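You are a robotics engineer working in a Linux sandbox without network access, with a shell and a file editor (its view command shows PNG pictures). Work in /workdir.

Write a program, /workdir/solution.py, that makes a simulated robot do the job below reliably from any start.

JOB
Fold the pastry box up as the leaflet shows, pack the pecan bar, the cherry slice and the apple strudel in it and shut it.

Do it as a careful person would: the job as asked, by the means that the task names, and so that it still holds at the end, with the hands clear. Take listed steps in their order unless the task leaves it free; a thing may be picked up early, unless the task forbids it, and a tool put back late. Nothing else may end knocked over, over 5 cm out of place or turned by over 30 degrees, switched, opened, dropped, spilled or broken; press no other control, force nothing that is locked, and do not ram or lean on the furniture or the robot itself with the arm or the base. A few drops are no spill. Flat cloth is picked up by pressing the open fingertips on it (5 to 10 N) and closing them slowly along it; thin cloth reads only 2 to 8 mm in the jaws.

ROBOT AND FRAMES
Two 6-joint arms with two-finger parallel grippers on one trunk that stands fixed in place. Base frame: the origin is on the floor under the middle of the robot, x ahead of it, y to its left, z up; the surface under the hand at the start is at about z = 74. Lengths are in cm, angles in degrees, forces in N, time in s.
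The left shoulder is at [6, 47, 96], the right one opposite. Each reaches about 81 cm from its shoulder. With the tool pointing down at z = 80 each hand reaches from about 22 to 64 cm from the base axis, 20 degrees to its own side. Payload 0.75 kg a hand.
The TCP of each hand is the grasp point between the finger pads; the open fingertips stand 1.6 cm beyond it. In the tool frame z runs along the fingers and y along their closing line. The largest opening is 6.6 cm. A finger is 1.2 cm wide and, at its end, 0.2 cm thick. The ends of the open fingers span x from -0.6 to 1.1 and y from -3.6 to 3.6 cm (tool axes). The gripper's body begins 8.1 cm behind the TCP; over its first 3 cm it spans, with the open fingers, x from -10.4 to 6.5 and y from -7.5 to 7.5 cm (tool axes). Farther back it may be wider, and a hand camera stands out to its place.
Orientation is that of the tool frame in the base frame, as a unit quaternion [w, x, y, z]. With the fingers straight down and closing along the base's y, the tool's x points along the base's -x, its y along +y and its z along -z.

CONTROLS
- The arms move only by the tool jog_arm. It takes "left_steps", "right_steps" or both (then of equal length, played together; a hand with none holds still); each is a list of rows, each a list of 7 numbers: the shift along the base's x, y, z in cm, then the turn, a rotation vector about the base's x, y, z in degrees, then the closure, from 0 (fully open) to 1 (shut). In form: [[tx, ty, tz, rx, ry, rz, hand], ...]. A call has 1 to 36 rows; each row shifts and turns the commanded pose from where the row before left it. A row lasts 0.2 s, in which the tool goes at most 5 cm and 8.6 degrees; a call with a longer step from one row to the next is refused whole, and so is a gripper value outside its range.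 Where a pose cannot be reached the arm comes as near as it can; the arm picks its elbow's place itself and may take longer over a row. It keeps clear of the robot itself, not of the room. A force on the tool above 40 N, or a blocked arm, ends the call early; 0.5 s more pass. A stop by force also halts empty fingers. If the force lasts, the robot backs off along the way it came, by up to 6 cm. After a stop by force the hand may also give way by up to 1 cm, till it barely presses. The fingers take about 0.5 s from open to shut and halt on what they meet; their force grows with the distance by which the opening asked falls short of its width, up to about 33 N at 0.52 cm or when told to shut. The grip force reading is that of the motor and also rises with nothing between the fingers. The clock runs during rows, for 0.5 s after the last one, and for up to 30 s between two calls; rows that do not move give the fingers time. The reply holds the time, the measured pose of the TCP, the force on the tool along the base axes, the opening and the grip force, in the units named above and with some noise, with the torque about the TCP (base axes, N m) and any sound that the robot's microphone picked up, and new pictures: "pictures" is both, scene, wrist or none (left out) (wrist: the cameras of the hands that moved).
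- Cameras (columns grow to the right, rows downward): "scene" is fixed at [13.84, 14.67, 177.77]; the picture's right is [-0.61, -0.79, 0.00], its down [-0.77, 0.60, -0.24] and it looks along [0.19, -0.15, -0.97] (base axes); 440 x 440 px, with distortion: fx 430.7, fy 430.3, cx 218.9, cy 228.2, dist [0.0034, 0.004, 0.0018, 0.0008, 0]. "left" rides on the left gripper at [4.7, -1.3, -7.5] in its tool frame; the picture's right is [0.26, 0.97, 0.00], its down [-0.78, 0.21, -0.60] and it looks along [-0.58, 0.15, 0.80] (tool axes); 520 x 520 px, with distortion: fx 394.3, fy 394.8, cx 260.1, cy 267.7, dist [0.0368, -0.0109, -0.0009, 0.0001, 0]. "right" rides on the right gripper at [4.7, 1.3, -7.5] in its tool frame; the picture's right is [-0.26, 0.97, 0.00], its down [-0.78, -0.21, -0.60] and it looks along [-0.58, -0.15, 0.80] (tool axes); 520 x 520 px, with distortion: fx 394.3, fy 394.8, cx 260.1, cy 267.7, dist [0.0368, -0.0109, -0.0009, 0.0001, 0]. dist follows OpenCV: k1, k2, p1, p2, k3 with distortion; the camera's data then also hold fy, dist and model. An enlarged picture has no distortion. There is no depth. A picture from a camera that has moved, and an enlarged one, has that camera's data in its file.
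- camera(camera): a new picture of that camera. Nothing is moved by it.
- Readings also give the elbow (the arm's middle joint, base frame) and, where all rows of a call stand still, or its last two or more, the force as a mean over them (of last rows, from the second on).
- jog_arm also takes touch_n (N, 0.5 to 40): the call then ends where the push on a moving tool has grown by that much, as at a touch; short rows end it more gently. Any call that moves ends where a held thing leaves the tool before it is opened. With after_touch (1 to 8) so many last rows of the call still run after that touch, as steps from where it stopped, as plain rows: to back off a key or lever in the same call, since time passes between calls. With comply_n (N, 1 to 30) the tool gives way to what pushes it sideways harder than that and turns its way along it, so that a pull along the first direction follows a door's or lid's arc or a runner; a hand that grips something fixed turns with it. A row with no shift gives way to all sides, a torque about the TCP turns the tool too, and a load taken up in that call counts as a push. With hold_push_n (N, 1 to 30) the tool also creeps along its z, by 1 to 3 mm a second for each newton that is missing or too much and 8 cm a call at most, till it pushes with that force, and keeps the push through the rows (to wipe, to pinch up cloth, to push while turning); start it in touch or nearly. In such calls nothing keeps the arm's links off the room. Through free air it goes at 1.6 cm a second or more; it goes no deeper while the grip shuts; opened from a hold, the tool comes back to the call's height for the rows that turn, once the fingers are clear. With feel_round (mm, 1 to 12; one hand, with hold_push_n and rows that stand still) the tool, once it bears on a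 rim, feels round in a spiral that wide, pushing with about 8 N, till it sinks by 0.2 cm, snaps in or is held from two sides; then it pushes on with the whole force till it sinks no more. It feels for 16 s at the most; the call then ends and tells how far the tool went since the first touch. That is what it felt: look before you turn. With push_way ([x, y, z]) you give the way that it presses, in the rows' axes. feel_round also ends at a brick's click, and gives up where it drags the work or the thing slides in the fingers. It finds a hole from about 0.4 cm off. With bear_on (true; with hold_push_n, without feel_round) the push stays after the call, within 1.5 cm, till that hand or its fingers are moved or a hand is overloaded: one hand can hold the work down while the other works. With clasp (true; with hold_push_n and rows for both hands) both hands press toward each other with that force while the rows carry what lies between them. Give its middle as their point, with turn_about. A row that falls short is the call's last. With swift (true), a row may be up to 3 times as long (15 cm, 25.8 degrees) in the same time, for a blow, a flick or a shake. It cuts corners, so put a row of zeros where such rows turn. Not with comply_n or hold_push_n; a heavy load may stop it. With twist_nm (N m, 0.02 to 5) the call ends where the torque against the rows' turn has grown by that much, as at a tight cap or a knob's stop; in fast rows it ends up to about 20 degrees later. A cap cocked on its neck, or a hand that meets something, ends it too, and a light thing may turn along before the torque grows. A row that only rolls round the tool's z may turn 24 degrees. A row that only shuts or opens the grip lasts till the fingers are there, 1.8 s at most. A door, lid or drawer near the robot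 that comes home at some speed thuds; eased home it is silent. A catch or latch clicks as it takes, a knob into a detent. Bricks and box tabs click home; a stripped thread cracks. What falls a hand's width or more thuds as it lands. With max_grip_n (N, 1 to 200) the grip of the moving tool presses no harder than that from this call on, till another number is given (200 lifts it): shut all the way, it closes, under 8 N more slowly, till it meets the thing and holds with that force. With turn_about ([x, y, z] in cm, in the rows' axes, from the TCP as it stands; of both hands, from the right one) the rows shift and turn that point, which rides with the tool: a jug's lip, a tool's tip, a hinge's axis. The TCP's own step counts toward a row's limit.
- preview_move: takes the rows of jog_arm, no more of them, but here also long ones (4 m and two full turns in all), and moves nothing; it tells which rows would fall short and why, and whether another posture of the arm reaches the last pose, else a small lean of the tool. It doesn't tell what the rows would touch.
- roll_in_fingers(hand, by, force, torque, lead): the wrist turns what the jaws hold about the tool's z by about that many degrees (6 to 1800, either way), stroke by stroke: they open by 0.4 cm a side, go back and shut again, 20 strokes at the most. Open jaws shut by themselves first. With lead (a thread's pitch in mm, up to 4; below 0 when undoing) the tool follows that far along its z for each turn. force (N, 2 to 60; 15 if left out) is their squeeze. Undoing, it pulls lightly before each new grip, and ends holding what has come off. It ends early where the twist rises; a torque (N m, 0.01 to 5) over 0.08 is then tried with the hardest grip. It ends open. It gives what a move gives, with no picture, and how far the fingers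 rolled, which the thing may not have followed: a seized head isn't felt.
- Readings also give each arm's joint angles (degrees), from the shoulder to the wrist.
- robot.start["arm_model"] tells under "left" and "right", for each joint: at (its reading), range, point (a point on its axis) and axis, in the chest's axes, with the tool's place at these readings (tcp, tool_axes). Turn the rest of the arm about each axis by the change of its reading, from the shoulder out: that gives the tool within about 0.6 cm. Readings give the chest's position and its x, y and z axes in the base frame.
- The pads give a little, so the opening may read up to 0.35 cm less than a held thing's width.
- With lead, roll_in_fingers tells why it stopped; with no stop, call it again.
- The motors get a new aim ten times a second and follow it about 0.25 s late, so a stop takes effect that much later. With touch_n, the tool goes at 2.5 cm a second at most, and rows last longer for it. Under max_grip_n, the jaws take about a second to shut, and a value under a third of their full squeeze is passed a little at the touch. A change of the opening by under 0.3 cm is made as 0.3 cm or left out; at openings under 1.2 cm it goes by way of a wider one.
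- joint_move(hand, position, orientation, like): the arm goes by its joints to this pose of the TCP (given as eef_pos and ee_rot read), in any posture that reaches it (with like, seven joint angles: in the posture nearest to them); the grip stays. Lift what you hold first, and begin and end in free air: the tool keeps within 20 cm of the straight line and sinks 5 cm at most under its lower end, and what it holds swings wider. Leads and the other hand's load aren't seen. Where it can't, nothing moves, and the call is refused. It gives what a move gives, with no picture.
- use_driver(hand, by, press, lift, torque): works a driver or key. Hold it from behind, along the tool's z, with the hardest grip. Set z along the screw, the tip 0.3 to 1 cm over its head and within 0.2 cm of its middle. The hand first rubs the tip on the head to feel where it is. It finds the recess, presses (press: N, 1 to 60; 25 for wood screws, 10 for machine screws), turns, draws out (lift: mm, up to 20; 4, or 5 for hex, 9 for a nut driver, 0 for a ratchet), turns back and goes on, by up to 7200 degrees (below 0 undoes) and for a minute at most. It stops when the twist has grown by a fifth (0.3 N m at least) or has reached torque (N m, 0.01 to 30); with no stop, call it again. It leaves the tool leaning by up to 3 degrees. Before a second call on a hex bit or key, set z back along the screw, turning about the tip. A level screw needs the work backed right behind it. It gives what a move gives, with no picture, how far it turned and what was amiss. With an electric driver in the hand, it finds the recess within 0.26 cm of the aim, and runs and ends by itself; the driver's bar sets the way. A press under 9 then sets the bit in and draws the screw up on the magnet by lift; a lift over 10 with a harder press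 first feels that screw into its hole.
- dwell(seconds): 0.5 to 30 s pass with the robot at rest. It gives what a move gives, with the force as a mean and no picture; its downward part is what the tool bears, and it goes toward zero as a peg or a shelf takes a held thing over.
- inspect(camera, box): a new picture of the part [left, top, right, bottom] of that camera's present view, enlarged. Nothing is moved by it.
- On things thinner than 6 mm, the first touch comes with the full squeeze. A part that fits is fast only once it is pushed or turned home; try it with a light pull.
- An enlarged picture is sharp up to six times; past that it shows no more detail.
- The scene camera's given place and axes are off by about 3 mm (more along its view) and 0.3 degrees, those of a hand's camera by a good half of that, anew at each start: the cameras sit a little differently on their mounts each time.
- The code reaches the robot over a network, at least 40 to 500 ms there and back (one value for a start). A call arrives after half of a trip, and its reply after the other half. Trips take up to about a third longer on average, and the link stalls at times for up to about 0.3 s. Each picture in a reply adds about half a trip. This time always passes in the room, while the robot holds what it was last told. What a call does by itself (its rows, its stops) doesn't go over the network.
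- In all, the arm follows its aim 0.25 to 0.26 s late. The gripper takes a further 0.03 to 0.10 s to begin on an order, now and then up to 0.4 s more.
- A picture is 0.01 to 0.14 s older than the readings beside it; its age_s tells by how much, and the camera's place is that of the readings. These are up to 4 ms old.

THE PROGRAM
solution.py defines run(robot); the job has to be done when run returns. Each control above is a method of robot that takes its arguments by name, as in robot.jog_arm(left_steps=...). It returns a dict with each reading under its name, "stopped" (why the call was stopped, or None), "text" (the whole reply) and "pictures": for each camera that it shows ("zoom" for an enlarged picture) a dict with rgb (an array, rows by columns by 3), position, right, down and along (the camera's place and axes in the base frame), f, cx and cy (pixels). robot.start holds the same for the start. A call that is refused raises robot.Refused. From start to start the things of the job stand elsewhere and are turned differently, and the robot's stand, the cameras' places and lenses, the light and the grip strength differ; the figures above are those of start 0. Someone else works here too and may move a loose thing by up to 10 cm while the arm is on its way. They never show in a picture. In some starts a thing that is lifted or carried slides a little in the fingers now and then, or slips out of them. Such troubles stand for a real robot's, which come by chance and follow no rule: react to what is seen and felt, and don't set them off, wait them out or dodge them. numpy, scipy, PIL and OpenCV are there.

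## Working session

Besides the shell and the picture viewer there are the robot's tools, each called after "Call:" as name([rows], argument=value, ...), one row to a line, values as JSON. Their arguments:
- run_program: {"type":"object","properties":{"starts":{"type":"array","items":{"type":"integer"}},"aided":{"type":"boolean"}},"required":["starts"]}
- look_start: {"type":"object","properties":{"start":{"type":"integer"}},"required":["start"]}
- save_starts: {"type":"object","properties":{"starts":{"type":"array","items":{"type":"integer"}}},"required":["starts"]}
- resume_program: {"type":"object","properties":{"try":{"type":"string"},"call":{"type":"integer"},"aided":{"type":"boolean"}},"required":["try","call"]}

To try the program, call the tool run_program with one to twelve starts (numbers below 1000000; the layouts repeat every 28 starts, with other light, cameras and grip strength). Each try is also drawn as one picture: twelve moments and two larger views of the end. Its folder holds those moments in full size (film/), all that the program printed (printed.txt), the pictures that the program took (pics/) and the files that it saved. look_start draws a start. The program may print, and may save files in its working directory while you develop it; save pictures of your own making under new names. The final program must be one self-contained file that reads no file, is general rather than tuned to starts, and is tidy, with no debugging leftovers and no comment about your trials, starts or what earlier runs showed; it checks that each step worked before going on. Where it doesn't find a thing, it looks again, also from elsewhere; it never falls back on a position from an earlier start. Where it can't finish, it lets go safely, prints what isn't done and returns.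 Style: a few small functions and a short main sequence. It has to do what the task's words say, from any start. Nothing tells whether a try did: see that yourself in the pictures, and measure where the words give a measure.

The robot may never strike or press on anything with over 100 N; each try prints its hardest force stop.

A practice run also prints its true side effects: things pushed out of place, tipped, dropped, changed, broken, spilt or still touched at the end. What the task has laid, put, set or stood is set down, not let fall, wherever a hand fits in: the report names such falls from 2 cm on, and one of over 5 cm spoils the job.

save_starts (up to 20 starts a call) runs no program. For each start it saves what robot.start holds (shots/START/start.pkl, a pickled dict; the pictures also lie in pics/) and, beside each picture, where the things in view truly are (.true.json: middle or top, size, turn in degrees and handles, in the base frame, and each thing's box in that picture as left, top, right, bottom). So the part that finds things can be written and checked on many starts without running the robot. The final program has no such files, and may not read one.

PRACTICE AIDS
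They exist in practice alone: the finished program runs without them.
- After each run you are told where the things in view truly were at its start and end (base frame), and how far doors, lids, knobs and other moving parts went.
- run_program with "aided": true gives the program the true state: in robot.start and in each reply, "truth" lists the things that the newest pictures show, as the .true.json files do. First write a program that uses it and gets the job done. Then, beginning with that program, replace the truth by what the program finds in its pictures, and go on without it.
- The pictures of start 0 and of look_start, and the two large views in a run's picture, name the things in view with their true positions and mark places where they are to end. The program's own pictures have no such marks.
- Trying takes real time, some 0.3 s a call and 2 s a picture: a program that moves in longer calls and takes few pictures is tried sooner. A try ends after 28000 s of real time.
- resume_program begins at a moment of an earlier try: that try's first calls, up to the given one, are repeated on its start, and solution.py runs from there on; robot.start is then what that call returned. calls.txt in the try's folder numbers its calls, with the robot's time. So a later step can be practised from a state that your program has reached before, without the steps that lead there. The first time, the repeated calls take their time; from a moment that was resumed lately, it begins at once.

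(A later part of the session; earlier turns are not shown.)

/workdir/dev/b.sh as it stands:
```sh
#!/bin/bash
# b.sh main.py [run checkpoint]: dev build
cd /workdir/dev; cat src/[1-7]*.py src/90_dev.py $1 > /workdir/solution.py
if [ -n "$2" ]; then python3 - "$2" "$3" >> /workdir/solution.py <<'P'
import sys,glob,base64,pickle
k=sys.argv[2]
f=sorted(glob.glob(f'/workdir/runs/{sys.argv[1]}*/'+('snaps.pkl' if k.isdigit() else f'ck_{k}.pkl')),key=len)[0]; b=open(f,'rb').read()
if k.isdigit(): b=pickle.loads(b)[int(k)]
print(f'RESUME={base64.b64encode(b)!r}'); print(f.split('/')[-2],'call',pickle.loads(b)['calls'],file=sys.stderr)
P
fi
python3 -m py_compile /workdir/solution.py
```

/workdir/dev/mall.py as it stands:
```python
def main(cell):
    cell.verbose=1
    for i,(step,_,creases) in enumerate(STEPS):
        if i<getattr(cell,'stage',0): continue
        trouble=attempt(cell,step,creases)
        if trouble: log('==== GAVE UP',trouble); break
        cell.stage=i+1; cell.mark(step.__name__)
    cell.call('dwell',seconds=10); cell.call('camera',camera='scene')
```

```bash
cd /workdir/dev; cat src/40_fold.py src/50_crease.py
```

```text
# ---------------------------------------------------------------- looking and travelling
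SAFE = TABLE + 14
AHEAD, LEFT = np.eye(3)[:2]


def travel(arm, p, R, height=SAFE):
    """Up, across and down to the pose."""
    p0, R0 = arm.goal()
    if p0[2] < height - 1:
        arm.move(np.array([*p0[:2], height]), R0)
    arm.swing(np.array([*p[:2], max(p[2], height)]), R)
    if p[2] < height:
        arm.move(p, R)


def homeward(arm, point):
    return unit((SHOULDER[arm.hand] - point) * [1, 1, 0])


def leaning(arm, point, closing, toward, tilt):
    """Tool axes: leaning by tilt toward a direction, the hand's camera on the side of its shoulder."""
    R = frame(-UP * cosd(tilt) - toward * sind(tilt), closing)
    return R if np.cross(R[:, 1], -UP) @ homeward(arm, point) > 0 else R @ Rz(180)


def easiest(arm, choices, poses, ease=16):
    """The first choice whose poses are reached with ease, or else the one that comes nearest to that."""
    rooms = [min(ease, arm.leeway(*[pose[:2] for pose in poses(choice)])) for choice in choices]
    if max(rooms) < 1:
        raise Trouble(f'the {arm.hand} hand cannot reach')
    return choices[int(np.argmax(rooms))]


def posture(arm, points, closing, toward=None, least=0):
    """The most upright tool axes with which the fingertips reach all the points with ease."""
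    toward = homeward(arm, points[0]) if toward is None else toward
    choices = [leaning(arm, points[0], closing, toward, tilt) for tilt in range(least, 50, 2)]
    return easiest(arm, choices, lambda R: [put(fingertip(), p + z * UP, R) for p in points for z in (0, 9)])


def overlook(point, heading, distance, lean=15):
    """A pose from which the hand's camera, turned toward heading, has the point in its clear middle."""
    R = Rz(heading) @ Ry(lean) @ frame(-UP, LEFT)
    p, R = put(np.array([4.7, 0, -7.5]) + distance * unit([-0.45, 0, 0.89]), point, R)
    return p + UP * max(0, TABLE + 11 - p[2]), R


def survey(arm, point, distance=30, veer=0):
    """Takes the open hand to where its camera has a good view of the point."""
    heading = atand(*-homeward(arm, point)[1::-1]) + veer
    views = [overlook(point, heading, distance, lean) for lean in range(15, -36, -3)]
    travel(arm, *easiest(arm, views, lambda pose: [pose], 15))
    if arm.read('opening') < OPEN - 0.4:
        arm.set_opening(OPEN)


def park(arm):
    place = np.array([30, 34 if arm.hand == 'left' else -34, TABLE + 28])
    travel(arm, place, leaning(arm, place, LEFT, AHEAD, 0))


def find_blank(cell):
    arm = cell.left
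    for place, heading in (((40, 20), -10), ((38, 22), -60), ((45, 10), 20)):
        travel(arm, *overlook([*place, TABLE], heading, 42))
        if cell.look(arm, reach=22, turn=60):
            return
    raise Trouble('the blank was not found')


def locate(cell, arm, maybe=()):
    """Updates the box from where the hand is. If it is not where it was, seeks it; then tells False."""
    cell.doubt(0.1, 0.2)
    if cell.look(arm, maybe):
        return True
    for veer in (0, -35, 35):
        survey(arm, cell.at(0, 3, 0), 38, veer)
        if cell.look(arm, maybe, reach=13, turn=32):
            return False
    raise Trouble('the box was lost from sight')


def inspect(cell, arm, x, y, distance=28, veer=0, maybe=()):
    """Looks at this part of the box."""
    for _ in range(3):
        survey(arm, cell.at(x, y, 2), distance, veer)
        if locate(cell, arm, maybe):
            return
    raise Trouble('the box cannot be made out')


def see_pastry(cell, name, point, distance):
    point = np.array([*point[:2], TABLE + 1.6])
    survey(cell.right, point, distance)
    view = cell.right.view()
    if cell.wood is None:
        cell.wood = np.median(tints(view)[view.clear > 0], 0)
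    return spot(view, cell.wood, name, point, distance / 2)


def find_pastry(cell, name, near=None):
    """Its middle and turn, seen from right above: first near the given place, then all over the table."""
    wide = [(place, 44) for place in ((43, -24), (36, -12), (53, -16), (35, -36), (53, -35), cell.box.p)]
    for point, distance in wide if near is None else [(near, 28)] + wide:
        found = see_pastry(cell, name, point, distance)
        if found and (distance > 28 or np.linalg.norm(found[0][:2] - point[:2]) > 4):
            found = see_pastry(cell, name, found[0], 28)
        if found:
            return found
    raise Trouble(f'the {name} was not found')


# ---------------------------------------------------------------- moving and holding the box
def press_on(arm, point, R, force):
    """Sets the shut fingertips on the point and pushes down."""
    travel(arm, *put(fingertip(), point + 8 * UP, R), height=TABLE + 11)
    arm.set_opening(0.2, max_grip_n=SQUEEZE)
    arm.move(*put(fingertip(), point + UP, R), step=1.5)
    arm.settle(0.25)
    arm.move(*put(fingertip(), point, R), step=0.4)
    arm.push(-force * UP)


def lift_off(arm, height=9):
    arm.push(np.zeros(3))
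    p, R = arm.goal()
    arm.move(p + height * UP, R, step=1.5)


def clear_of_tray(cell, front, places):
    """The first of the places (x, y, yaw) at which the box, reaching this far to its front, is off the tray."""
    middle, turn = cell.tray
    tray = middle + np.array([(a, b, 0) for a in range(-12, 13) for b in range(-8, 9)]) @ Rz(turn).T
    for x, y, yaw in places:
        X, Y, _ = ((tray - [x, y, 0]) @ Rz(yaw)).T
        if not ((np.abs(X) < 13) & (Y > -front)).any():
            break
    return Box([x, y, TABLE], Rz(yaw), cell.box.angles)


def slide(cell, shift):
    """Drags the flat blank with a fingertip."""
    arm, start = cell.left, cell.at(0, 8, THICK) + 2 * unit(shift)
    R = posture(arm, [start, start + shift], LEFT)
    press_on(arm, start, R, 10)
    arm.move(*put(fingertip(), start + shift, R), step=0.8, load=-10 * UP + 3 * unit(shift))
    lift_off(arm)
    cell.box.p += shift
    cell.doubt(1.5, 6)


def carry(cell, goal):
    """Takes the box by its left side and slides it to the goal."""
    arm, box, held = cell.left, cell.box, [-11.2, 3, THICK / 2]
    start, end = box.point(held, 'left'), goal.bent({'left': 88}).point(held, 'left')
    turn = goal.R @ box.R.T
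    choices = [leaning(arm, start, box.R[:, 0], box.R[:, 1], tilt) for tilt in range(0, 44, 2)]
    R = easiest(arm, choices, lambda R: [put(fingertip(), point + z * UP, S) for z in (0, 9)
                                         for point, S in ((start, R), (end, turn @ R))])
    travel(arm, *put(fingertip(), start + 8 * UP, R))
    arm.follow([(*put(fingertip(), start + 3 * UP, R), 4), put(fingertip(), start, R)], step=1)
    arm.set_opening(0, 3, max_grip_n=15)
    arm.move(*put(fingertip(), start + 0.4 * UP, R))
    arm.move(*put(fingertip(), end + 0.3 * UP, turn @ R), step=1, turn=2.5, rest=1)
    p, S = arm.goal()
    arm.set_opening(4)
    lift_off(arm)
    box.R = S @ R.T @ box.R
    box.p += (p + S @ fingertip() - box.bent({'left': 88}).point(held, 'left')) * [1, 1, 0]
    cell.doubt(1, 3, left=2)


def place_box(cell, goal, look_at=0):
    for _ in range(4):
        if np.linalg.norm(cell.box.p - goal.p) < 1.2 and abs(cell.box.yaw() - goal.yaw()) < 4:
            return
        carry(cell, goal)
        inspect(cell, cell.left, 0, look_at, 30)
    raise Trouble('the box does not come to where it is needed')


def pin(cell, holder):
    """Holds the base down, from the hand's own end of the box. Gives the place, in the box's frame."""
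    s = 1 if holder.hand == 'left' else -1
    point = cell.at(0, 6 * s, THICK)
    toward = unit(s * cell.box.R[:, 1] + homeward(holder, point))
    press_on(holder, point, posture(holder, [point], cell.box.R[:, 0], toward, 28), 22)
    return cell.in_box_frame(point)


def hold(cell, holder, arm, y):
    """One hand holds the base down; the other then looks at its work."""
    for _ in range(3):
        place = pin(cell, holder)
        inspect(cell, arm, 0, y)
        if np.linalg.norm(holder.tip() - place) < 2.5:
            return
        lift_off(holder)
    raise Trouble('the box cannot be held down')


# ---------------------------------------------------------------- creasing a panel that lies on the table
PRESS, BITE, SQUEEZE, ROCK = 24.0, 16.0, 11.0, 44.0


def rest_angle(peak):
    """Where a crease springs back to after it was bent this far."""
    return 0.62 * max(0, peak - 12)


class Pinch:
    """One fingertip stands on the card inside a crease; the other takes the panel's edge and,
    as the hand rocks inward and shuts, carries it up and over."""

    def __init__(self, cell, arm, name, along, width):
        self.cell, self.arm, self.name, self.along, self.width = cell, arm, name, along, width
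        self.aim()
        self.side = max((1, -1), key=self.room)

    def aim(self):
        parent, point, axis, _ = PANELS['top' if self.name == 'inner' else self.name]
        box = self.cell.box
        self.angle = angle = box.angles[self.name]
        self.out = box.R @ np.cross(UP, [*axis, 0])
        self.inset = min(OPEN - 0.45 - self.width * cosd(max(0, angle - 8)) - angle / 150, 0.85 * self.width)
        self.anchor = box.point([*(point + np.abs(axis) * self.along), THICK], parent) - self.inset * self.out

    def room(self, side):
        self.side = side
        return self.arm.leeway(self.pose(0, OPEN, 6), self.lookout(),
                               *[self.pose(tilt, opening) for tilt in np.linspace(0, ROCK, 9) for opening in (1, OPEN)])

    def pose(self, tilt, opening, lift=0.0):
        R = rv(tilt * np.cross(self.out, UP)) @ frame(-UP, self.side * self.out)
        return put(fingertip(-self.side, opening), self.anchor + lift * UP, R)

    def lookout(self):
        """A pose from which the camera sees the panel and the card inside it."""
        p, R = self.pose(15, OPEN, 11)
        return p - 5 * self.out, R

    def opening_for(self, angle, tilt):
        """The opening at which the outer finger has the panel at this angle."""
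        r = np.linspace(0, self.width, 200)
        u = r * cosd(angle) + THICK / 2 * sind(angle) + self.inset
        z = r * sind(angle) - THICK / 2 * (cosd(angle) + 1)
        across, up = u * cosd(tilt) + z * sind(tilt), z * cosd(tilt) - u * sind(tilt)
        return (across - 0.05 * up)[up >= 0].max(initial=0.4)

    def planted(self):
        p, R = self.arm.pose()
        return p + R @ fingertip(-self.side, self.arm.read('opening'))

    def rock(self, tilt, opening, asked, squeeze=SQUEEZE, rest=2):
        """Turns about the planted fingertip, keeping up its push, and gives the new opening."""
        load = self.arm.firmer(PRESS)
        if not self.arm.follow([(*self.pose(tilt, opening), asked)], turn=2, rest=rest, load=load, max_grip_n=squeeze):
            self.arm.push(load)
        return self.arm.read('opening')

    def plant(self, gap):
        """Stands the inner fingertip on the card, the outer one off the table by gap degrees. Gives the tilt."""
        arm, tilt, axis = self.arm, 1.0, np.cross(self.out, UP)
        arm.wake()
        arm.follow([self.pose(tilt, OPEN, 6), self.pose(tilt, OPEN, 0.8)], step=1.6)
        arm.settle()
        arm.move(*self.pose(tilt, OPEN), step=0.4)
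        arm.push(-PRESS * UP)
        on_one = arm.read('torque') @ axis
        while self.angle < 22 and tilt > -7:
            tilt -= 0.7
            arm.move(*self.pose(tilt, OPEN), rest=1)
            if arm.read('torque') @ axis > on_one + 0.8:
                tilt += gap
                break
        arm.move(*self.pose(tilt, OPEN), rest=2, load=-PRESS * (UP + 0.25 * self.out))
        return tilt

    def pry(self, tilt):
        """Bites the edge of a low panel and rocks till it slips. Gives the tilt and the angle reached."""
        level, reached, squeeze = tilt, 0, BITE if self.angle < 3.5 else SQUEEZE
        opening = self.rock(tilt, 6.1, 4.0, squeeze, rest=5)
        while tilt < ROCK - 5 and opening > 4.4:
            reached = self.angle + (tilt - level + 3) * 6.1 / self.width
            tilt += 6
            opening = self.rock(tilt, opening - 0.1, 4.0, squeeze, rest=1)
        return tilt, reached

    def close(self, tilt, peak):
        """Shuts the fingers on a raised panel, rocking inward. Gives the tilt and the angle reached."""
        opening = asked = self.arm.read('opening')
        for _ in range(24):
            goal = self.opening_for(92 + (peak - 92) * tilt / ROCK, tilt)
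            if opening > asked + 0.25 or opening < goal + 0.2:
                if tilt >= ROCK:
                    break
                tilt = min(ROCK, tilt + 7)
                goal = self.opening_for(92 + (peak - 92) * tilt / ROCK, tilt)
            asked = max(goal - 0.1, opening - 0.7)
            NOTE.append(f'a{tilt:.0f} ask{asked:.1f} goal{goal:.1f}')  #dev
            opening = self.rock(tilt, opening - 0.2, asked)
        return tilt, peak

    def fold(self, peak, gap):
        """Gives the angle at which the panel should stay. The tip leaves the card upright, or it may take it along."""
        arm, tilt = self.arm, self.plant(gap)
        first = self.planted()
        tilt, reached = self.pry(tilt) if self.angle < 30 else (tilt, 0)
        if self.angle > 12 and not reached:
            tilt, reached = self.close(tilt, peak)
        arm.grip = 1 - arm.read('opening') / OPEN
        arm.follow([(*self.pose(tilt, OPEN), OPEN)], step=0.3, rest=2, load=-0.6 * PRESS * UP)
        arm.move(*self.pose(8, OPEN), turn=5, rest=1, load=-8 * UP)
        self.cell.box.p += (self.planted() - first) * [1, 1, 0]
        arm.push(np.zeros(3))
        arm.move(*self.pose(8, OPEN, 6))
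        return max(self.angle, rest_angle(reached))


def crease(cell, name, along, width, peak, enough):
    """The left hand folds a panel over, as often as it takes till it stays at enough degrees."""
    arm = cell.left
    for gap in (0.35, 0.35, 0.1, 0.6) * 3:
        if cell.box.angles[name] >= enough:
            return
        pinch = Pinch(cell, arm, name, along, width)
        travel(arm, *pinch.lookout(), height=TABLE + 11)
        if arm.grip:
            arm.set_opening(OPEN, 1)
        if not locate(cell, arm):
            continue
        pinch.aim()
        angle = pinch.fold(peak, gap)
        log('   expect', name, round(angle))  #dev
        cell.doubt(0.8, 2.5)
        cell.expect(name, angle, 8 + angle / 6)
        inspect(cell, arm, *cell.in_box_frame(pinch.anchor - 3 * pinch.out)[:2], 30, maybe=[{name: pinch.angle}])
        if angle > 60:
            peak = min(180, peak + np.clip((enough + 2 - cell.box.angles[name]) / 0.62, 0, 8))
    raise Trouble(f'the {name} panel does not stay up')
```

```bash
cd /workdir/dev; cat src/60_walls.py src/70_pack.py
```

```text
# ---------------------------------------------------------------- the ears and the front wall
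def fold_ear(cell, arm, name):
    """One finger sweeps the ear half way in; the other then pinches it flat against the side."""
    sx, sy = np.sign(PANELS[name][3][0])
    out, end = sx * cell.box.R[:, 0], sy * cell.box.R[:, 1]
    corner = cell.at(8.4 * sx, 8.6 * sy, 0)

    def poses(R, stations):
        return [(*put(fingertip(), corner + (inner + outer) / 2 * out + beyond * end + z * UP, R), outer - inner)
                for inner, outer, beyond, z in stations]
    sweep = [(x - 5.6, x, y, 1.2) for x, y in ((3, 3.7), (0.3, 3.7), (-1.4, 3.7), (-2.6, 2.9), (-3.4, 1.4), (-3.5, -0.6))]
    change = [(-8.8, -3.2, 4.2, 1.6), (-1.7, 3.9, 5.4, 2)]
    pinch = [(-1.7, 3.4, 2.6, 2), (-2.7, 2.4, 0.6, 2), (-2.7, 2.4, -1.2, 2), (-2.4, 1.1, -2.8, 2), (-0.6, 0.6, -2.8, 2)]
    choices = [rv(-aside * cell.box.R[:, 1]) @ leaning(arm, corner, out, end, tilt)
               for aside in (0, 4, 8, 12) for tilt in range(26, 44, 2)]
    R = easiest(arm, choices, lambda R: poses(R, sweep + change + pinch), 10)
    p = poses(R, sweep)[0][0]
    travel(arm, p + 6 * UP, R, height=TABLE + 9)
    arm.set_opening(5.6, 0, max_grip_n=SQUEEZE)
    arm.move(p + UP, R, step=1.5)
    arm.settle(0.25)
    arm.follow(poses(R, sweep), step=0.8, rest=1)
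    arm.follow(poses(R, change), step=1.5)
    arm.follow(poses(R, pinch[:3]), step=0.8)
    arm.follow(poses(R, pinch[3:]), step=0.25)
    arm.set_opening(0, 4)
    log('felt', name, arm.read('opening'))  #dev
    arm.follow(poses(R, [(-3, 1.4, -2.8, 2)]), step=0.25, rest=1)
    arm.follow(poses(R, [(-3.2, 2.4, 3, 2), (-3.2, 2.4, 4, 8)]), step=1.2)
    cell.expect(name, 92, 12)
    cell.doubt(0.3, 1.5, **{PANELS[name][0]: 3})


def fold_ears(cell, arm, holder, end):
    """Folds both ears at one end in. The holder stays on the base."""
    y = 9 if end == 'back' else -9
    hold(cell, holder, arm, y)
    for name in (f'left {end} ear', f'right {end} ear'):
        for _ in range(3):
            if cell.box.angles[name] < 78:
                fold_ear(cell, arm, name)
                inspect(cell, arm, 0, y, maybe=[{name: 10}, {name: 50}])
        if cell.box.angles[name] < 78:
            raise Trouble(f'the {name} does not stay in')


# Angles of the front, its top and its inner wall; the hand's tilt; Y of the finger behind the wall.
LIFT = ((20, 11, 50, 32, -19), (45, 10, 48, 30, -17), (66, 9, 46, 30, -14), (77, 12, 60, 30, -11))
ROLL = ((60, 5, 22, 30, -16), (76, 6, 26, 30, -13), (84, 8, 38, 30, -11.3), (84, 10, 58, 30, -10.5),
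        (83, 12, 84, 30, -10.1), (84, 22, 112, 25, -9.5), (88, 38, 124, 13, -9.2), (90, 58, 116, 4, -9.2))


def roll_poses(arm, box, stages):
    """Two poses that bring the leading finger to the inner wall, then those that roll the wall over."""
    X, Y, _ = box.R.T
    if box.angles['front'] < 20:
        low = box.point([3, -18.4, 0], 'inner') * [1, 1, 0] + (TABLE + 0.7) * UP
        stations = [(low + ahead * Y + up * UP, 33, 0.3) for ahead, up in ((-1.3, 6), (-1.3, 0), (-0.3, 0), (1.1, 1.3))]
    else:
        stations = [(box.point([3, -17.6, -off], 'inner') + up * UP, 30, 5) for off, up in ((2.5, 4), (1.5, 0))]
    for front, top, inner, tilt, behind in stages:
        tip = box.bent({'front': front, 'top': top, 'inner': inner}).point([3, -17.6, 0], 'inner')
        stations.append((tip, tilt, np.clip(((tip - box.p) @ Y - behind) / cosd(tilt), 0.3, 6)))

    def poses(upright):
        lead = fingertip(np.sign(upright[:, 1] @ Y), 1) * [0, 1, 0]
        return [(*put(fingertip() + opening * lead, tip, rv(tilt * X) @ upright), opening)
                for tip, tilt, opening in stations]
    return poses(easiest(arm, [leaning(arm, box.p, Y, -X, aside) for aside in range(0, 28, 2)], poses, 8))


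def reach_front(arm, above, near):
    travel(arm, *above[:2], height=TABLE + 11)
    arm.set_opening(above[2], 1, max_grip_n=200)
    arm.follow([near], step=1)
    arm.settle(0.2)


def lift_front(cell):
    """Bends the front up by its inner wall, so that it stays about half way."""
    arm = cell.right
    if not cell.left.load.any():
        hold(cell, cell.left, arm, -9)
    for _ in range(3):
        above, low, touching, lifting, *rising = roll_poses(arm, cell.box, LIFT)
        reach_front(arm, above, low)
        arm.follow([touching], step=0.5)
        arm.follow([lifting], step=0.5, load=3 * cell.box.R[:, 1])
        arm.follow(rising, step=0.5, turn=2)
        arm.follow([rising[1], (rising[1][0] + 2 * UP - 4 * cell.box.R[:, 1], rising[1][1])], step=1, load=np.zeros(3))
        flat = dict(cell.box.angles)
        for name, angle, spread in (('front', 42, 10), ('top', 6, 5), ('inner', 35, 10)):
            cell.expect(name, angle, spread)
        cell.doubt(0.3, 1.5)
        inspect(cell, arm, 0, -11, 28, 25, maybe=[flat])
        if cell.box.angles['front'] >= 20:
            return
    raise Trouble('the front wall does not come up')


def roll_front(arm, poses):
    """Rolls the inner wall over the ears and pinches the double wall. Tells whether that came together."""
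    above, near, *rising, flat, sloping, steep, upright = poses
    reach_front(arm, above, near)
    arm.follow(rising, step=0.5, turn=2)
    way = -UP - 0.2 * arm.cell.box.R[:, 1]
    arm.follow([flat], step=0.3, load=10 * way)
    for force in np.minimum(30, np.arange(16, 66, 2)):
        if not 3.3 < arm.tip()[2] < 5.8 or not arm.follow([flat], rest=6, load=force * way):
            break
    if arm.tip()[2] > 3.5:
        return False
    arm.follow([sloping], step=0.3, turn=2, load=-8 * UP)
    arm.follow([steep, upright], step=0.3, turn=2, load=-8 * UP)
    arm.set_opening(0, 4)
    return 0.5 < arm.read('opening') < 1.3


def press_ridge(arm, point, R, forces, done):
    """Pushes on the wall's top with these forces in turn till done, or till the fingertips slip off it."""
    arm.move(*put(fingertip(), point + 1.2 * UP, R), step=1, rest=1)
    arm.settle()
    arm.move(*put(fingertip(), point, R), step=0.3)
    for force in forces:
        if done() or arm.tip()[2] < 4.45 or not arm.move(*arm.goal(), rest=5, load=arm.firmer(force)):
            break
    lift_off(arm, 2.5)


def tab_axes(cell, aside, tilt):
    """Tool axes that lean over the left side, between the robot's body and the right hand."""
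    toward = cell.box.R @ [-sind(aside), cosd(aside), 0]
    return frame(-UP * cosd(tilt) - toward * sind(tilt), -toward)


def press_tabs(cell):
    """The left hand presses the wall's top till the tabs click into their slots, and then presses it flat."""
    arm, holder, Y, clicks = cell.left, cell.right, cell.box.R[:, 1], cell.clicks
    ridge = cell.at(-6.2, holder.tip()[1] + 0.25, 5.1)
    choices = [tab_axes(cell, *lean) for lean in ((74, 41), (74, 38), (74, 44), (66, 36), (82, 45), (60, 33), (60, 44))]
    lift_off(arm, 7)
    arm.swing(*put(fingertip(), ridge + 2 * UP - 9 * choices[-1][:, 2], choices[-1]))
    for R in choices:
        if arm.has_room([put(fingertip(), ridge + z * UP, R) for z in (1.5, 0)], -50 * UP):
            break
    for squeeze in (8, 2):
        if holder.read('grip_force') > 12:
            holder.set_opening(0, 3, max_grip_n=squeeze)
    for inward in (0, -0.3, 0.3, 0, -0.6, 0.6):
        press_ridge(arm, ridge + inward * Y, R, (10, 18, 24, 27, 29, 31, 31, 31, 31), lambda: cell.clicks > clicks)
        if cell.clicks > clicks:
            cell.mark('clicked')  #dev
            holder.push(np.zeros(3))
            holder.set_opening(3)
            press_ridge(arm, ridge + inward * Y, R, (10, 18, 24, 28, 31, 31, 31, 31, 31), lambda: False)
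            break
    arm.move(*put(fingertip(), ridge + 4 * UP - 9 * R[:, 2], R))
    return cell.clicks > clicks


def lock_front(cell):
    """Rolls the front wall over the ears and locks its tabs."""
    arm = cell.right
    for _ in range(3):
        hold(cell, cell.left, arm, -9)
        poses = roll_poses(arm, cell.box, ROLL)
        if roll_front(arm, poses) and press_tabs(cell):
            lift_off(arm)
            cell.doubt(0.6, 2)
            for name in ('front', 'top', 'inner', 'left', 'right', 'left front ear', 'right front ear'):
                cell.expect(name, 89, 1)
            return
        if not cell.left.load.any():
            pin(cell, cell.left)
        arm.follow(poses[-4:1:-1], step=0.5, turn=3, load=np.zeros(3), max_grip_n=200)
        lift_off(arm, 6)
        lift_off(cell.left)
        park(cell.left)
        cell.doubt(0.6, 2, left=4, right=4)
        for name, angle in (('front', 50), ('top', 25), ('inner', 65)):
            cell.expect(name, angle, 15)
        inspect(cell, arm, 0, -9, 28, 25, maybe=[{'front': 88, 'top': 30, 'inner': 110}])
    raise Trouble('the tabs of the front wall do not lock')


# ---------------------------------------------------------------- packing
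PAD, SOFT = np.array([0.42, 0, 1.0]), 3.5
# Where each pastry is lowered and where it is laid, across the box; the cherry slice moves the pecan bar up.
LANES = {'pecan bar': (3.9, 3.9), 'cherry slice': (-1.5, 0.55), 'apple strudel': (-4.4, -4.4)}


def pastry_axes(cell, name, middle, yaw):
    """The tool's axes for taking the pastry and for laying it lengthwise in the box."""
    arm, (X, Y, _) = cell.right, cell.box.R.T
    lane = cell.at(LANES[name][0], 0, 2)
    choices = []
    for roll in (0, 6, -6, 12, -12, 18, -18):
        for tilt in range(0, 41, 4):
            lay = leaning(arm, lane, X, -Y, tilt)
            choices += [(Rz(yaw + flip) @ Ry(roll) @ cell.box.R.T @ lay, lay) for flip in (0, 180)]
    return easiest(arm, choices, lambda axes: [put(PAD, point + z * UP, R) for z in (0, 7)
                                               for point, R in zip((middle, lane), axes)], 10)


def take_pastry(cell, name, middle, yaw, sure):
    """Grips the pastry softly, unless its place is unsure and a last look misses it. Gives the tool's axes for laying it."""
    arm = cell.right
    R, lay = pastry_axes(cell, name, middle, yaw)
    p = put(PAD, middle + 3 * UP, R)[0]
    travel(arm, p + R @ [2.5, 0, -7], R, height=TABLE + 11)
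    found = spot(arm.view(), cell.wood, name, middle, 3, 0.4)
    offset = np.abs((found[0] - middle) @ Rz(yaw))[:2] if found else np.full(2, np.inf)
    if not sure and (np.any(offset > (1.2, 4.5)) or abs(sind(found[1] - yaw)) > 0.25):
        return None
    point = np.array([*middle[:2], TABLE + 0.4 + PASTRIES[name] - 0.7])
    in_box = np.abs(cell.in_box_frame(point)[:2]).max() < 8
    arm.follow([(*put(PAD, point + 3.5 * UP, R), 4.9 if in_box else 6)], step=1.5)
    arm.settle(0.2)
    arm.move(*put(PAD, point, R), step=0.7)
    arm.set_opening(0, 6, max_grip_n=SOFT)
    return lay


def holds_pastry(arm):
    return 2.3 < arm.read('opening') < 4.6


def carry_to_lane(cell, name, R):
    """Carries the pastry over its lane, looks at the box and sets it down. Tells whether it got there."""
    arm, (p0, R0), (lowered, laid) = cell.right, cell.right.goal(), LANES[name]

    def pose(x, z):
        return put(PAD, cell.at(x, 0.2, THICK + PASTRIES[name] - 0.7 + z), R)
    if not (holds_pastry(arm) and arm.move(p0 + 6.5 * UP, R0, step=1.2) and holds_pastry(arm)):
        return False
    cell.doubt(0.1, 0.2)
    corners = np.array([cell.at(lowered + x, y, z) for x in (-2.1, 2.1) for y in (-6, 6) for z in (6.5, 9.5)])
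    if not (arm.swing(*pose(lowered, 6.5)) and holds_pastry(arm) and cell.look(arm, held=corners)):
        return False
    arm.move(*pose(lowered, 3.2), step=1.2)
    arm.settle(0.15)
    return holds_pastry(arm) and arm.move(*pose(lowered, 0.3), step=0.6) and holds_pastry(arm) \
        and arm.follow([pose(laid, 0.3), pose(laid, 0)], step=0.3)


def lay_pastry(cell, name, R):
    """Sets what the right hand holds down in its lane, or else where it lay."""
    arm, (p0, R0), width, there = cell.right, cell.right.goal(), cell.right.read('opening'), False
    with contextlib.suppress(Trouble):
        there = carry_to_lane(cell, name, R)
    if not there and holds_pastry(arm):
        travel(arm, p0 + 2 * UP, R0, height=p0[2] + 6.5)
        arm.move(p0, R0, step=0.7)
    arm.set_opening(max(width, 3.4) + 0.7, 3)
    lift_off(arm, 8)


def pack(cell, name):
    """Takes the pastry from wherever it lies till it is seen lying in its lane."""
    near, before = cell.tray[0], np.zeros(3)
    for attempt in range(6):
        middle, yaw = find_pastry(cell, name, near)
        X, Y, _ = cell.in_box_frame(middle)
        if abs(X - LANES[name][1]) < 1.1 and abs(Y) < 2.6 and abs(sind(yaw - cell.box.yaw())) < 0.16:
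            return
        if attempt:
            inspect(cell, cell.right, 0, 0)
        lay = take_pastry(cell, name, middle, yaw, np.linalg.norm(middle - before) < 1)
        if lay is not None:
            lay_pastry(cell, name, lay)
        near, before = cell.at(*cell.right.tip()), middle
    raise Trouble(f'the {name} does not come to lie in the box')
```

```bash
cd /workdir/dev; cat src/75_lid.py src/78_main.py src/90_dev.py; cat s.sh lk.sh
```

```text
# ---------------------------------------------------------------- the lid
AJAR = [{'back': back, 'lid': lid, 'right wing': 88 if lid > 60 else 65}
        for back, lid in ((0, 0), (16, 0), (35, 28), (52, 54), (88, 72), (90, 91))]
# The arguments of lid_pose: till the back wall stands, round the lid's edge, and till both wings are in.
UPRIGHT = ((8, 0, 20, 58), (16, 0, 12, 58), (40, 5, 11, 58), (52, 14, 10, 56), (60, 24, 9, 54), (66, 28, 5, 52),
           (72, 30, 3.5, 50), (80, 32, 3.5, 48))
ROUND = ((4, 45), (4, 43, 15, 11), (4, 41, 22, 19, 5.9), (4, 40, 24, 26, 5.1))
WINGS_IN = ((40, 4.2, 36, 24, 29, 5.1), (50, 4.5, 36, 24, 30, 5.1), (60, 5, 36, 23, 30, 5.1), (64, 6, 38, 14, 18, 5.8),
            (68, 7.5, 42, 0, 0, 5), (74, 9, 45, 0, 0, 2))


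def wing_pose(box, back=0.0):
    """The pose in which the fingers have the left wing at the angle at which it enters the box and rubs on its side."""
    X, Y, _ = box.R.T
    R = frame(-UP * cosd(40) - Y * sind(40), X)
    R = rv(0.85 * back * X) @ rv(-5 * Y) @ (R if R[2, 0] < 0 else R @ Rz(180))
    box = box.bent({'back': back, 'lid': back / 20, 'left wing': 85})
    return put(fingertip(), box.point([-9.4, 22.4, THICK / 2], 'left wing'), R)


def raise_lid(cell):
    """Bends the lid up by its left wing, so that a finger fits under it."""
    arm, (p, R) = cell.left, wing_pose(cell.box)
    travel(arm, p + 6 * UP, R, height=TABLE + 9)
    arm.set_opening(3.5, 0, max_grip_n=8)
    arm.move(p + 0.2 * UP, R, step=1)
    arm.settle(0.12, 4)
    arm.set_opening(0, 4)
    if not 0.1 < arm.read('opening') < 0.7:
        raise Trouble('the left wing is not between the fingers')
    arm.follow([wing_pose(cell.box, back) for back in np.linspace(8, 80, 10)], step=1, turn=3)
    arm.set_opening(4)
    lift_off(arm, 4)


def guard_pose(cell, opening):
    """The right hand's lower fingertip on the front wall; the upper one guides the flap in as it opens."""
    point, Y = cell.at(0, -8.5, 5), cell.box.R[:, 1]
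    R = leaning(cell.right, point, Y, -Y, 45)
    return put(fingertip(-np.sign(R[2, 1]), opening), point, R)


def lid_pose(arm, back, lid, u, tilt, aside=0, roll=0, opening=OPEN):
    """One fingertip on the lid's outer face, u from its crease. Leaning aside and rolling take the other
    round the lid's edge to the right wing."""
    box = arm.cell.box.bent({'back': back, 'lid': lid})
    X, along = box.R[:, 0], box.frames()['lid'][0][:, 1]
    R = rv(-aside * along) @ rv(-tilt * X) @ leaning(arm, box.p, X, -X, 0) @ Rz(roll)
    return *put(fingertip(-np.sign(R[:, 1] @ X), opening), box.point([3.8, 13.4 + u, -0.35], 'lid'), R), opening


def push_lid(arm, lid, *hand):
    """Pushes the lid on to this angle, the harder the more the hand lags."""
    pose = lid_pose(arm, 91, lid, *hand)
    inward = arm.cell.box.R @ [0, -cosd(lid), -sind(lid)]
    for force in range(3, 16, 3):
        arm.follow([pose], step=0.5, turn=3, load=force * inward)
        if (pose[0] - arm.pose()[0]) @ inward < 0.5:
            return
    raise Trouble('the lid is stuck')


def shut_lid(cell):
    """The right hand holds the box; the left one pushes the lid over and holds the springy right wing in."""
    arm, guard, Y = cell.left, cell.right, cell.box.R[:, 1]
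    back, lid = cell.box.angles['back'], cell.box.angles['lid']
    p, R = guard_pose(cell, 0)
    press_on(guard, p + R @ fingertip(), R, 18)
    inspect(cell, arm, 0, 20, 36)
    if np.linalg.norm(guard.pose()[0] - guard_pose(cell, 0)[0]) > 1.2:
        raise Trouble('the box cannot be held down')
    if back < 10:
        raise_lid(cell)
        cell.mark('raised')  #dev
    if lid < 42:
        poses = [lid_pose(arm, *station) for station in UPRIGHT] + [lid_pose(arm, 91, 25, *hand) for hand in ROUND]
    else:
        poses = [lid_pose(arm, back, lid, *hand) for hand in ROUND] + [lid_pose(arm, 85, 40, 2.5, *ROUND[-1][1:])]
    travel(arm, poses[0][0] + 15 * UP + 3 * Y, poses[0][1], height=arm.goal()[0][2])
    arm.set_opening(OPEN, 0, max_grip_n=SQUEEZE)
    arm.follow(poses[:-3], step=1.2, turn=3)
    arm.follow(poses[-3:], step=0.5, turn=3, load=-3 * Y)
    for station in WINGS_IN:
        push_lid(arm, *station)
    guard.follow([(*guard_pose(cell, 1.2), 1.2)], step=0.2, rest=2)
    push_lid(arm, 82, 10.5, 45, 0, 0, 0.2)
    guard.push(np.zeros(3))
    guard.move(guard.goal()[0] + 8 * (UP - Y), guard.goal()[1])
    arm.follow([lid_pose(arm, 90, 90, 12, 45, 0, 0, 0.2)], step=0.3, rest=3, load=-10 * UP)
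    lift_off(arm, 14)


def is_shut(cell):
    """Looks with each hand at how the lid stands."""
    for arm, y in ((cell.left, 8), (cell.right, 0)):
        park(arm.other())
        inspect(cell, arm, 0, y, 36, maybe=AJAR)
    return cell.box.angles['back'] > 83 and cell.box.angles['back'] + cell.box.angles['lid'] > 175


# ---------------------------------------------------------------- the job
def get_bearings(cell):
    """Finds the blank and the tray; seeing the blank from several sides shows each arm's errors."""
    find_blank(cell)
    inspect(cell, cell.left, 0, 10, 30, -30)
    park(cell.left)
    inspect(cell, cell.right, 0, -5, 34)
    inspect(cell, cell.right, 0, -8, 24, 30)
    cell.tray = find_pastry(cell, 'cherry slice')
    park(cell.right)


def between_the_hands(cell):
    return clear_of_tray(cell, 21.5, [(39, y, -11) for y in np.arange(14.5, 22, 0.5)])


def fold_sides(cell):
    """The blank is first slid to where the left hand reaches its left edge."""
    for _ in range(4):
        edge, pinch = cell.at(-12.9, 0, 0)[0], Pinch(cell, cell.left, 'left', 0, 4.5)
        shift = np.array([np.clip(edge, 28, 31) - edge, max(0, 15.5 - cell.box.p[1]), 0])
        if edge > 26 and pinch.room(pinch.side) > 8 or np.linalg.norm(shift) < 1 or pinch.angle > 70:
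            break
        slide(cell, shift)
        inspect(cell, cell.left, 0, 0, 32)
    crease(cell, 'left', 0, 4.5, 134, 70)
    place_box(cell, between_the_hands(cell))
    crease(cell, 'right', 3, 4.5, 134, 70)


def fold_all_ears(cell):
    """The inner wall is raised a little first, while the hand that does it has room there."""
    crease(cell, 'inner', 0, 5.0, 100, 12)
    place_box(cell, between_the_hands(cell))
    inspect(cell, cell.left, 0, 9)
    fold_ears(cell, cell.left, cell.right, 'back')
    lift_off(cell.right)
    park(cell.right)
    fold_ears(cell, cell.right, cell.left, 'front')


def fold_front(cell):
    if cell.box.angles['front'] < 20:
        lift_front(cell)
        cell.mark('lifted')  #dev
        park(cell.right)
        lift_off(cell.left)
    place_box(cell, clear_of_tray(cell, 14, [(38.6, y, 0) for y in np.arange(10, 15, 0.5)]))
    cell.mark('placed')  #dev
    if cell.box.angles['top'] < 78:
        lock_front(cell)
    park(cell.right)


def crease_lid(cell):
    """The flap and the left wing are to stand upright; the right wing is left springy, to hold the lid shut."""
    inspect(cell, cell.left, 0, 0)
    place_box(cell, clear_of_tray(cell, 11.5, [(41.2, y, 8 - 2 * y) for y in np.arange(4, 11, 0.5)]), 10)
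    crease(cell, 'flap', 0, 3.7, 170, 89)
    crease(cell, 'left wing', 23, 3.7, 152, 84)
    crease(cell, 'right wing', 23, 3.7, 116, 59)
    park(cell.left)


def pack_pastries(cell):
    inspect(cell, cell.right, 0, 0)
    for name in LANES:
        pack(cell, name)


def shut_box(cell):
    if not is_shut(cell):
        shut_lid(cell)
        cell.doubt(0.5, 2)
        for name in ('back', 'lid', 'flap', 'left wing', 'right wing'):
            cell.expect(name, 90, 5)
        if not is_shut(cell):
            raise Trouble('the lid does not stay shut')
    park(cell.right)


def any_of(*creases):
    return [{name: angle} for name in creases for angle in (5, 50, 90)]


# Each step, what it is for, and how the creases may stand after a trouble in it.
STEPS = ((get_bearings, 'finding the blank and the pastries', []),
         (fold_sides, 'folding the sides up', any_of('left', 'right')),
         (fold_all_ears, 'folding the ears in', any_of(*[name for name in CREASES if 'ear' in name])),
         (fold_front, 'locking the front wall', [{'front': 88, 'top': 30, 'inner': 110}, {'front': 50, 'top': 15, 'inner': 50}]),
         (crease_lid, "folding the lid's flap and wings", any_of('flap', 'left wing', 'right wing')),
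         (pack_pastries, 'packing the pastries', []),
         (shut_box, 'shutting the lid', AJAR))


def let_go(cell):
    """Draws both hands back from the work, the one that holds it down last, and takes them aside."""
    for arm in sorted((cell.left, cell.right), key=lambda arm: -arm.load[2]):
        with contextlib.suppress(Trouble):
            arm.push(np.zeros(3))
            arm.set_opening(min(OPEN, arm.read('opening') + 1.5))
            p, R = arm.goal()
            arm.move(p - 5 * R[:, 2], R, step=1)
        with contextlib.suppress(Trouble):
            park(arm)


def take_stock(cell, maybe):
    """Looks anew at where the box is and how its creases stand."""
    cell.doubt(1, 4, **{name.replace(' ', '_'): 8 for angles in maybe for name in angles})
    for arm in (cell.left, cell.right):
        inspect(cell, arm, 0, 4, 36, maybe=maybe)
        park(arm)


def attempt(cell, step, maybe):
    """Does a step, going at it again after a trouble. Gives the last trouble if it cannot be done."""
    trouble = None
    for _ in range(3):
        try:
            if trouble and cell.tray:
                take_stock(cell, maybe)
            return step(cell)
        except Trouble as error:
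            trouble = error
            log('==== TROUBLE', cell.calls, error, traceback.format_exc()[-500:].replace('\n', '|'))  #dev
            let_go(cell)
    return trouble


def run(robot):
    cell = Cell(robot)
    for i, (step, _, maybe) in enumerate(STEPS):
        trouble = attempt(cell, step, maybe)
        if trouble:
            print(f'Stopped, since {trouble}. Not done:', '; '.join(what for _, what, _ in STEPS[i:]) + '.')
            return
    print('The box is folded, packed and shut.')
TN={'front':'front wall','top':'wall top','inner':'inner wall','back':'back wall','lid':'lid','flap':'lid flap','left':'left side','right':'right side','left wing':'left lid wing','right wing':'right lid wing'}
SHORT={n:''.join(w[0] for w in n.split()).upper() if ' ' in n else n for n in NAMES}
def take_truth(s):
    for t in s.reply.get('truth') or []: s.truth[t['name'].replace('pastry box ','')]=t
def true_angles(s): return {n:s.truth[TN.get(n,n)]['now'] for n in CREASES if TN.get(n,n) in s.truth}
LAST={}
def moved(t,every):
    now=np.array([*t['centre'][:2],t['yaw']/3])
    if not every and np.abs(now-LAST.get('@',0)).max()<0.45: return ''
    LAST['@']=now; return f" @{t['centre'][0]},{t['centre'][1]},{t['yaw']:.0f}"
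def state(s,every=False):
    try: return state0(s,every)
    finally: LAST.update(true_angles(s))
def state0(s,every):
    t=s.truth.get('pastry box')
    return (' '.join(f'{SHORT[n]}={a:.1f}' for n,a in true_angles(s).items() if abs(a)>2.5 and (every or abs(a-LAST.get(n,0))>0.25))+moved(t,every)+(f" z{t['centre'][2]} tilt{t['tilt']}" if t['tilt'] or t['centre'][2]>74.25 else '')) if t else ''
def trace(s,arm,force=False):
    r=s.reply; extra=[l[:160] for l in r['text'].split('\n') if not any(l.startswith(k) for k in ('stops so','time_s','left_','right_','chest','left joints','right joints','pictures','truth'))]
    if s.verbose or force or extra or r['stopped']:
        (p,R),(p0,R0)=arm.pose(),arm.goal(); B=s.box.R
        v=lambda a,n:','.join(f'{x:.{n}f}' for x in a)
        log(f"{s.calls}{arm.hand[0]}",v(B.T@(p+R@fingertip()-s.box.p),1),'e'+v(B.T@(p-p0),1),'F'+v(B.T@arm.read('contact_force'),0),*(['M'+v(B.T@arm.read('torque'),1),'r'+v(B.T@rvec(R@R0.T),1)] if s.verbose>1 else []),f"w{arm.read('opening'):.2f}/{arm.read('grip_force'):.0f}",NOTE.pop() if NOTE else '',state(s),(r['stopped'] or '')[:90],*extra)
NOTE=[]
def compare(s,tag):
    ta=true_angles(s); t=s.truth.get('pastry box'); yaw=atand(s.box.R[1,0],s.box.R[0,0])
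    log(f'{s.calls:3d}  ',tag,('err '+str(np.array([*(s.box.p[:2]-t['centre'][:2]),yaw-t['yaw']]).round(1))) if t else f'box {s.box.p[:2]} {yaw:.1f}',' '.join(f"{SHORT[n]}={a:.0f}±{s.spread(n):.0f}"+(f'({ta[n]:.0f})' if n in ta else '') for n,a in s.box.angles.items() if n!='base' and (s.spread(n)>1.5 or abs(a-ta.get(n,0))>1.5)))
def overlay(v,box,col=(0,0,255)):
    im=v.rgb.copy(); uv=v.linearised(box,box.p)[0]
    for (x,y) in uv: cv2.circle(im,(int(x*4+.5),int(y*4+.5)),4,col,-1,cv2.LINE_AA,2)
    return im
def shot(s,view,box,quality):
    n=len(s.shots); s.shots.append(s.calls)
    cv2.imwrite(f'fit_{s.calls:04d}.jpg',overlay(view,box)[...,::-1])
def snapshot(s):
    d={k:v for k,v in s.__dict__.items() if k not in('robot','reply','left','right','box')}
    d['box']=(s.box.p,s.box.R,s.box.angles)
    for h in('left','right'): d[h]={k:v for k,v in getattr(s,h).__dict__.items() if k!='cell'}
    return d
def mark(s,name):
    log(f'==== {name} call {s.calls} t={s.reply["time_s"]}',state(s,True)); pickle.dump(snapshot(s),open(f'ck_{name}.pkl','wb'))
SNAPS={}
REPLIES={}
def snap(s):
    SNAPS[s.calls]=pickle.dumps(snapshot(s))
    REPLIES[s.calls]={**{k:v for k,v in s.reply.items() if k not in ('pictures','text','arm_model')},'sent':{h:getattr(s,h).sent for h in ('left','right')}}
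def restore(s,d):
    s.box=Box(*d.pop('box'))
    for h in('left','right'): getattr(s,h).__dict__.update(d.pop(h))
    s.__dict__.update(d); s.take_truth()
def zoom(s,P=None,half=14):
    p=s.reply['pictures'].get('scene') if 0 else getattr(s,'scene_cam',None)
    if p is None:
        p=s.call('camera',camera='scene')['pictures']['scene']; p=s.scene_cam={k:v for k,v in p.items() if k!='rgb'}
    P=s.at(0,0,2) if P is None else P
    Q=(P-p['position'])@np.column_stack([p['right'],p['down'],p['along']]); u=p['f']*Q[:2]/Q[2]+[p['cx'],p['cy']]
    w=half*p['f']/Q[2]; u=np.clip(u,w,440-w)
    r=s.call('inspect',camera='scene',box=[int(x) for x in (u[0]-w,u[1]-w,u[0]+w,u[1]+w)])
    cv2.imwrite(f'fit_{s.calls:04d}.jpg',r['pictures']['zoom']['rgb'][...,::-1])
for f in (snap,take_truth,trace,compare,shot,mark,zoom): setattr(Cell,f.__name__,f)
class HOOK:
    cell=None
    def pastry(name,view,middle,yaw):
        t=HOOK.cell.truth.get(name); im=view.rgb.copy()
        cv2.polylines(im,[np.int32(view.pixels(middle+np.array([(1.95,5,0),(1.95,-5,0),(-1.95,-5,0),(-1.95,5,0)])@Rz(yaw).T))],True,(0,0,255))
        cv2.imwrite(f'fit_{HOOK.cell.calls:04d}.jpg',im[...,::-1])
        return t and f"err {(middle-t['centre'])[:2].round(1)} {(yaw-t['yaw']+90)%180-90:.0f} z{t['centre'][2]} tilt{t['tilt']}"
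def run(robot):
    cell=HOOK.cell=Cell(robot)
    if 'RESUME' in globals():
        import base64; restore(cell,pickle.loads(base64.b64decode(RESUME)))
    try: main(cell)
    except Exception: log(traceback.format_exc()[-900:])
    pickle.dump(SNAPS,open('snaps.pkl','wb')); pickle.dump(REPLIES,open('replies.pkl','wb'))
    log('==== end call',cell.calls,'t',cell.reply['time_s'],state(cell,True))
#!/bin/bash
# s.sh n [pattern]: summary of the last n runs
for d in $(ls -d /workdir/runs/* | tail -${1:-1}); do echo "## $(basename $d) $(grep -c FAILED $d/log.txt) failed looks"; grep -E "${2:-====|Trouble|Error}" $d/log.txt | cut -c1-${W:-200} | sed 's/==== //' | tail -n ${N:-12}; done
#!/bin/bash
# lk.sh run from: the looks of a run from a mark on, in short
awk "/==== $2/,/${3:-XXXX}/" /workdir/runs/$1/log.txt | grep -vE '^ *[0-9]+[lr] ' | grep -E "look|expect|felt|spot" | sed -E 's/\[[-0-9, ]*\] step \[[^]]*\]//; s/(top|inner)=[-0-9]+±[0-9]+\([0-9]+\) ?//g; s/look[0-9]+ //' | cut -c1-130 | paste -sd' ' | sed 's/   expect/\nexp/g; s/  */ /g'
```

```bash
cd /workdir/dev; ./b.sh mall.py; wc -l ../solution.py
```

```text
1694 ../solution.py
```

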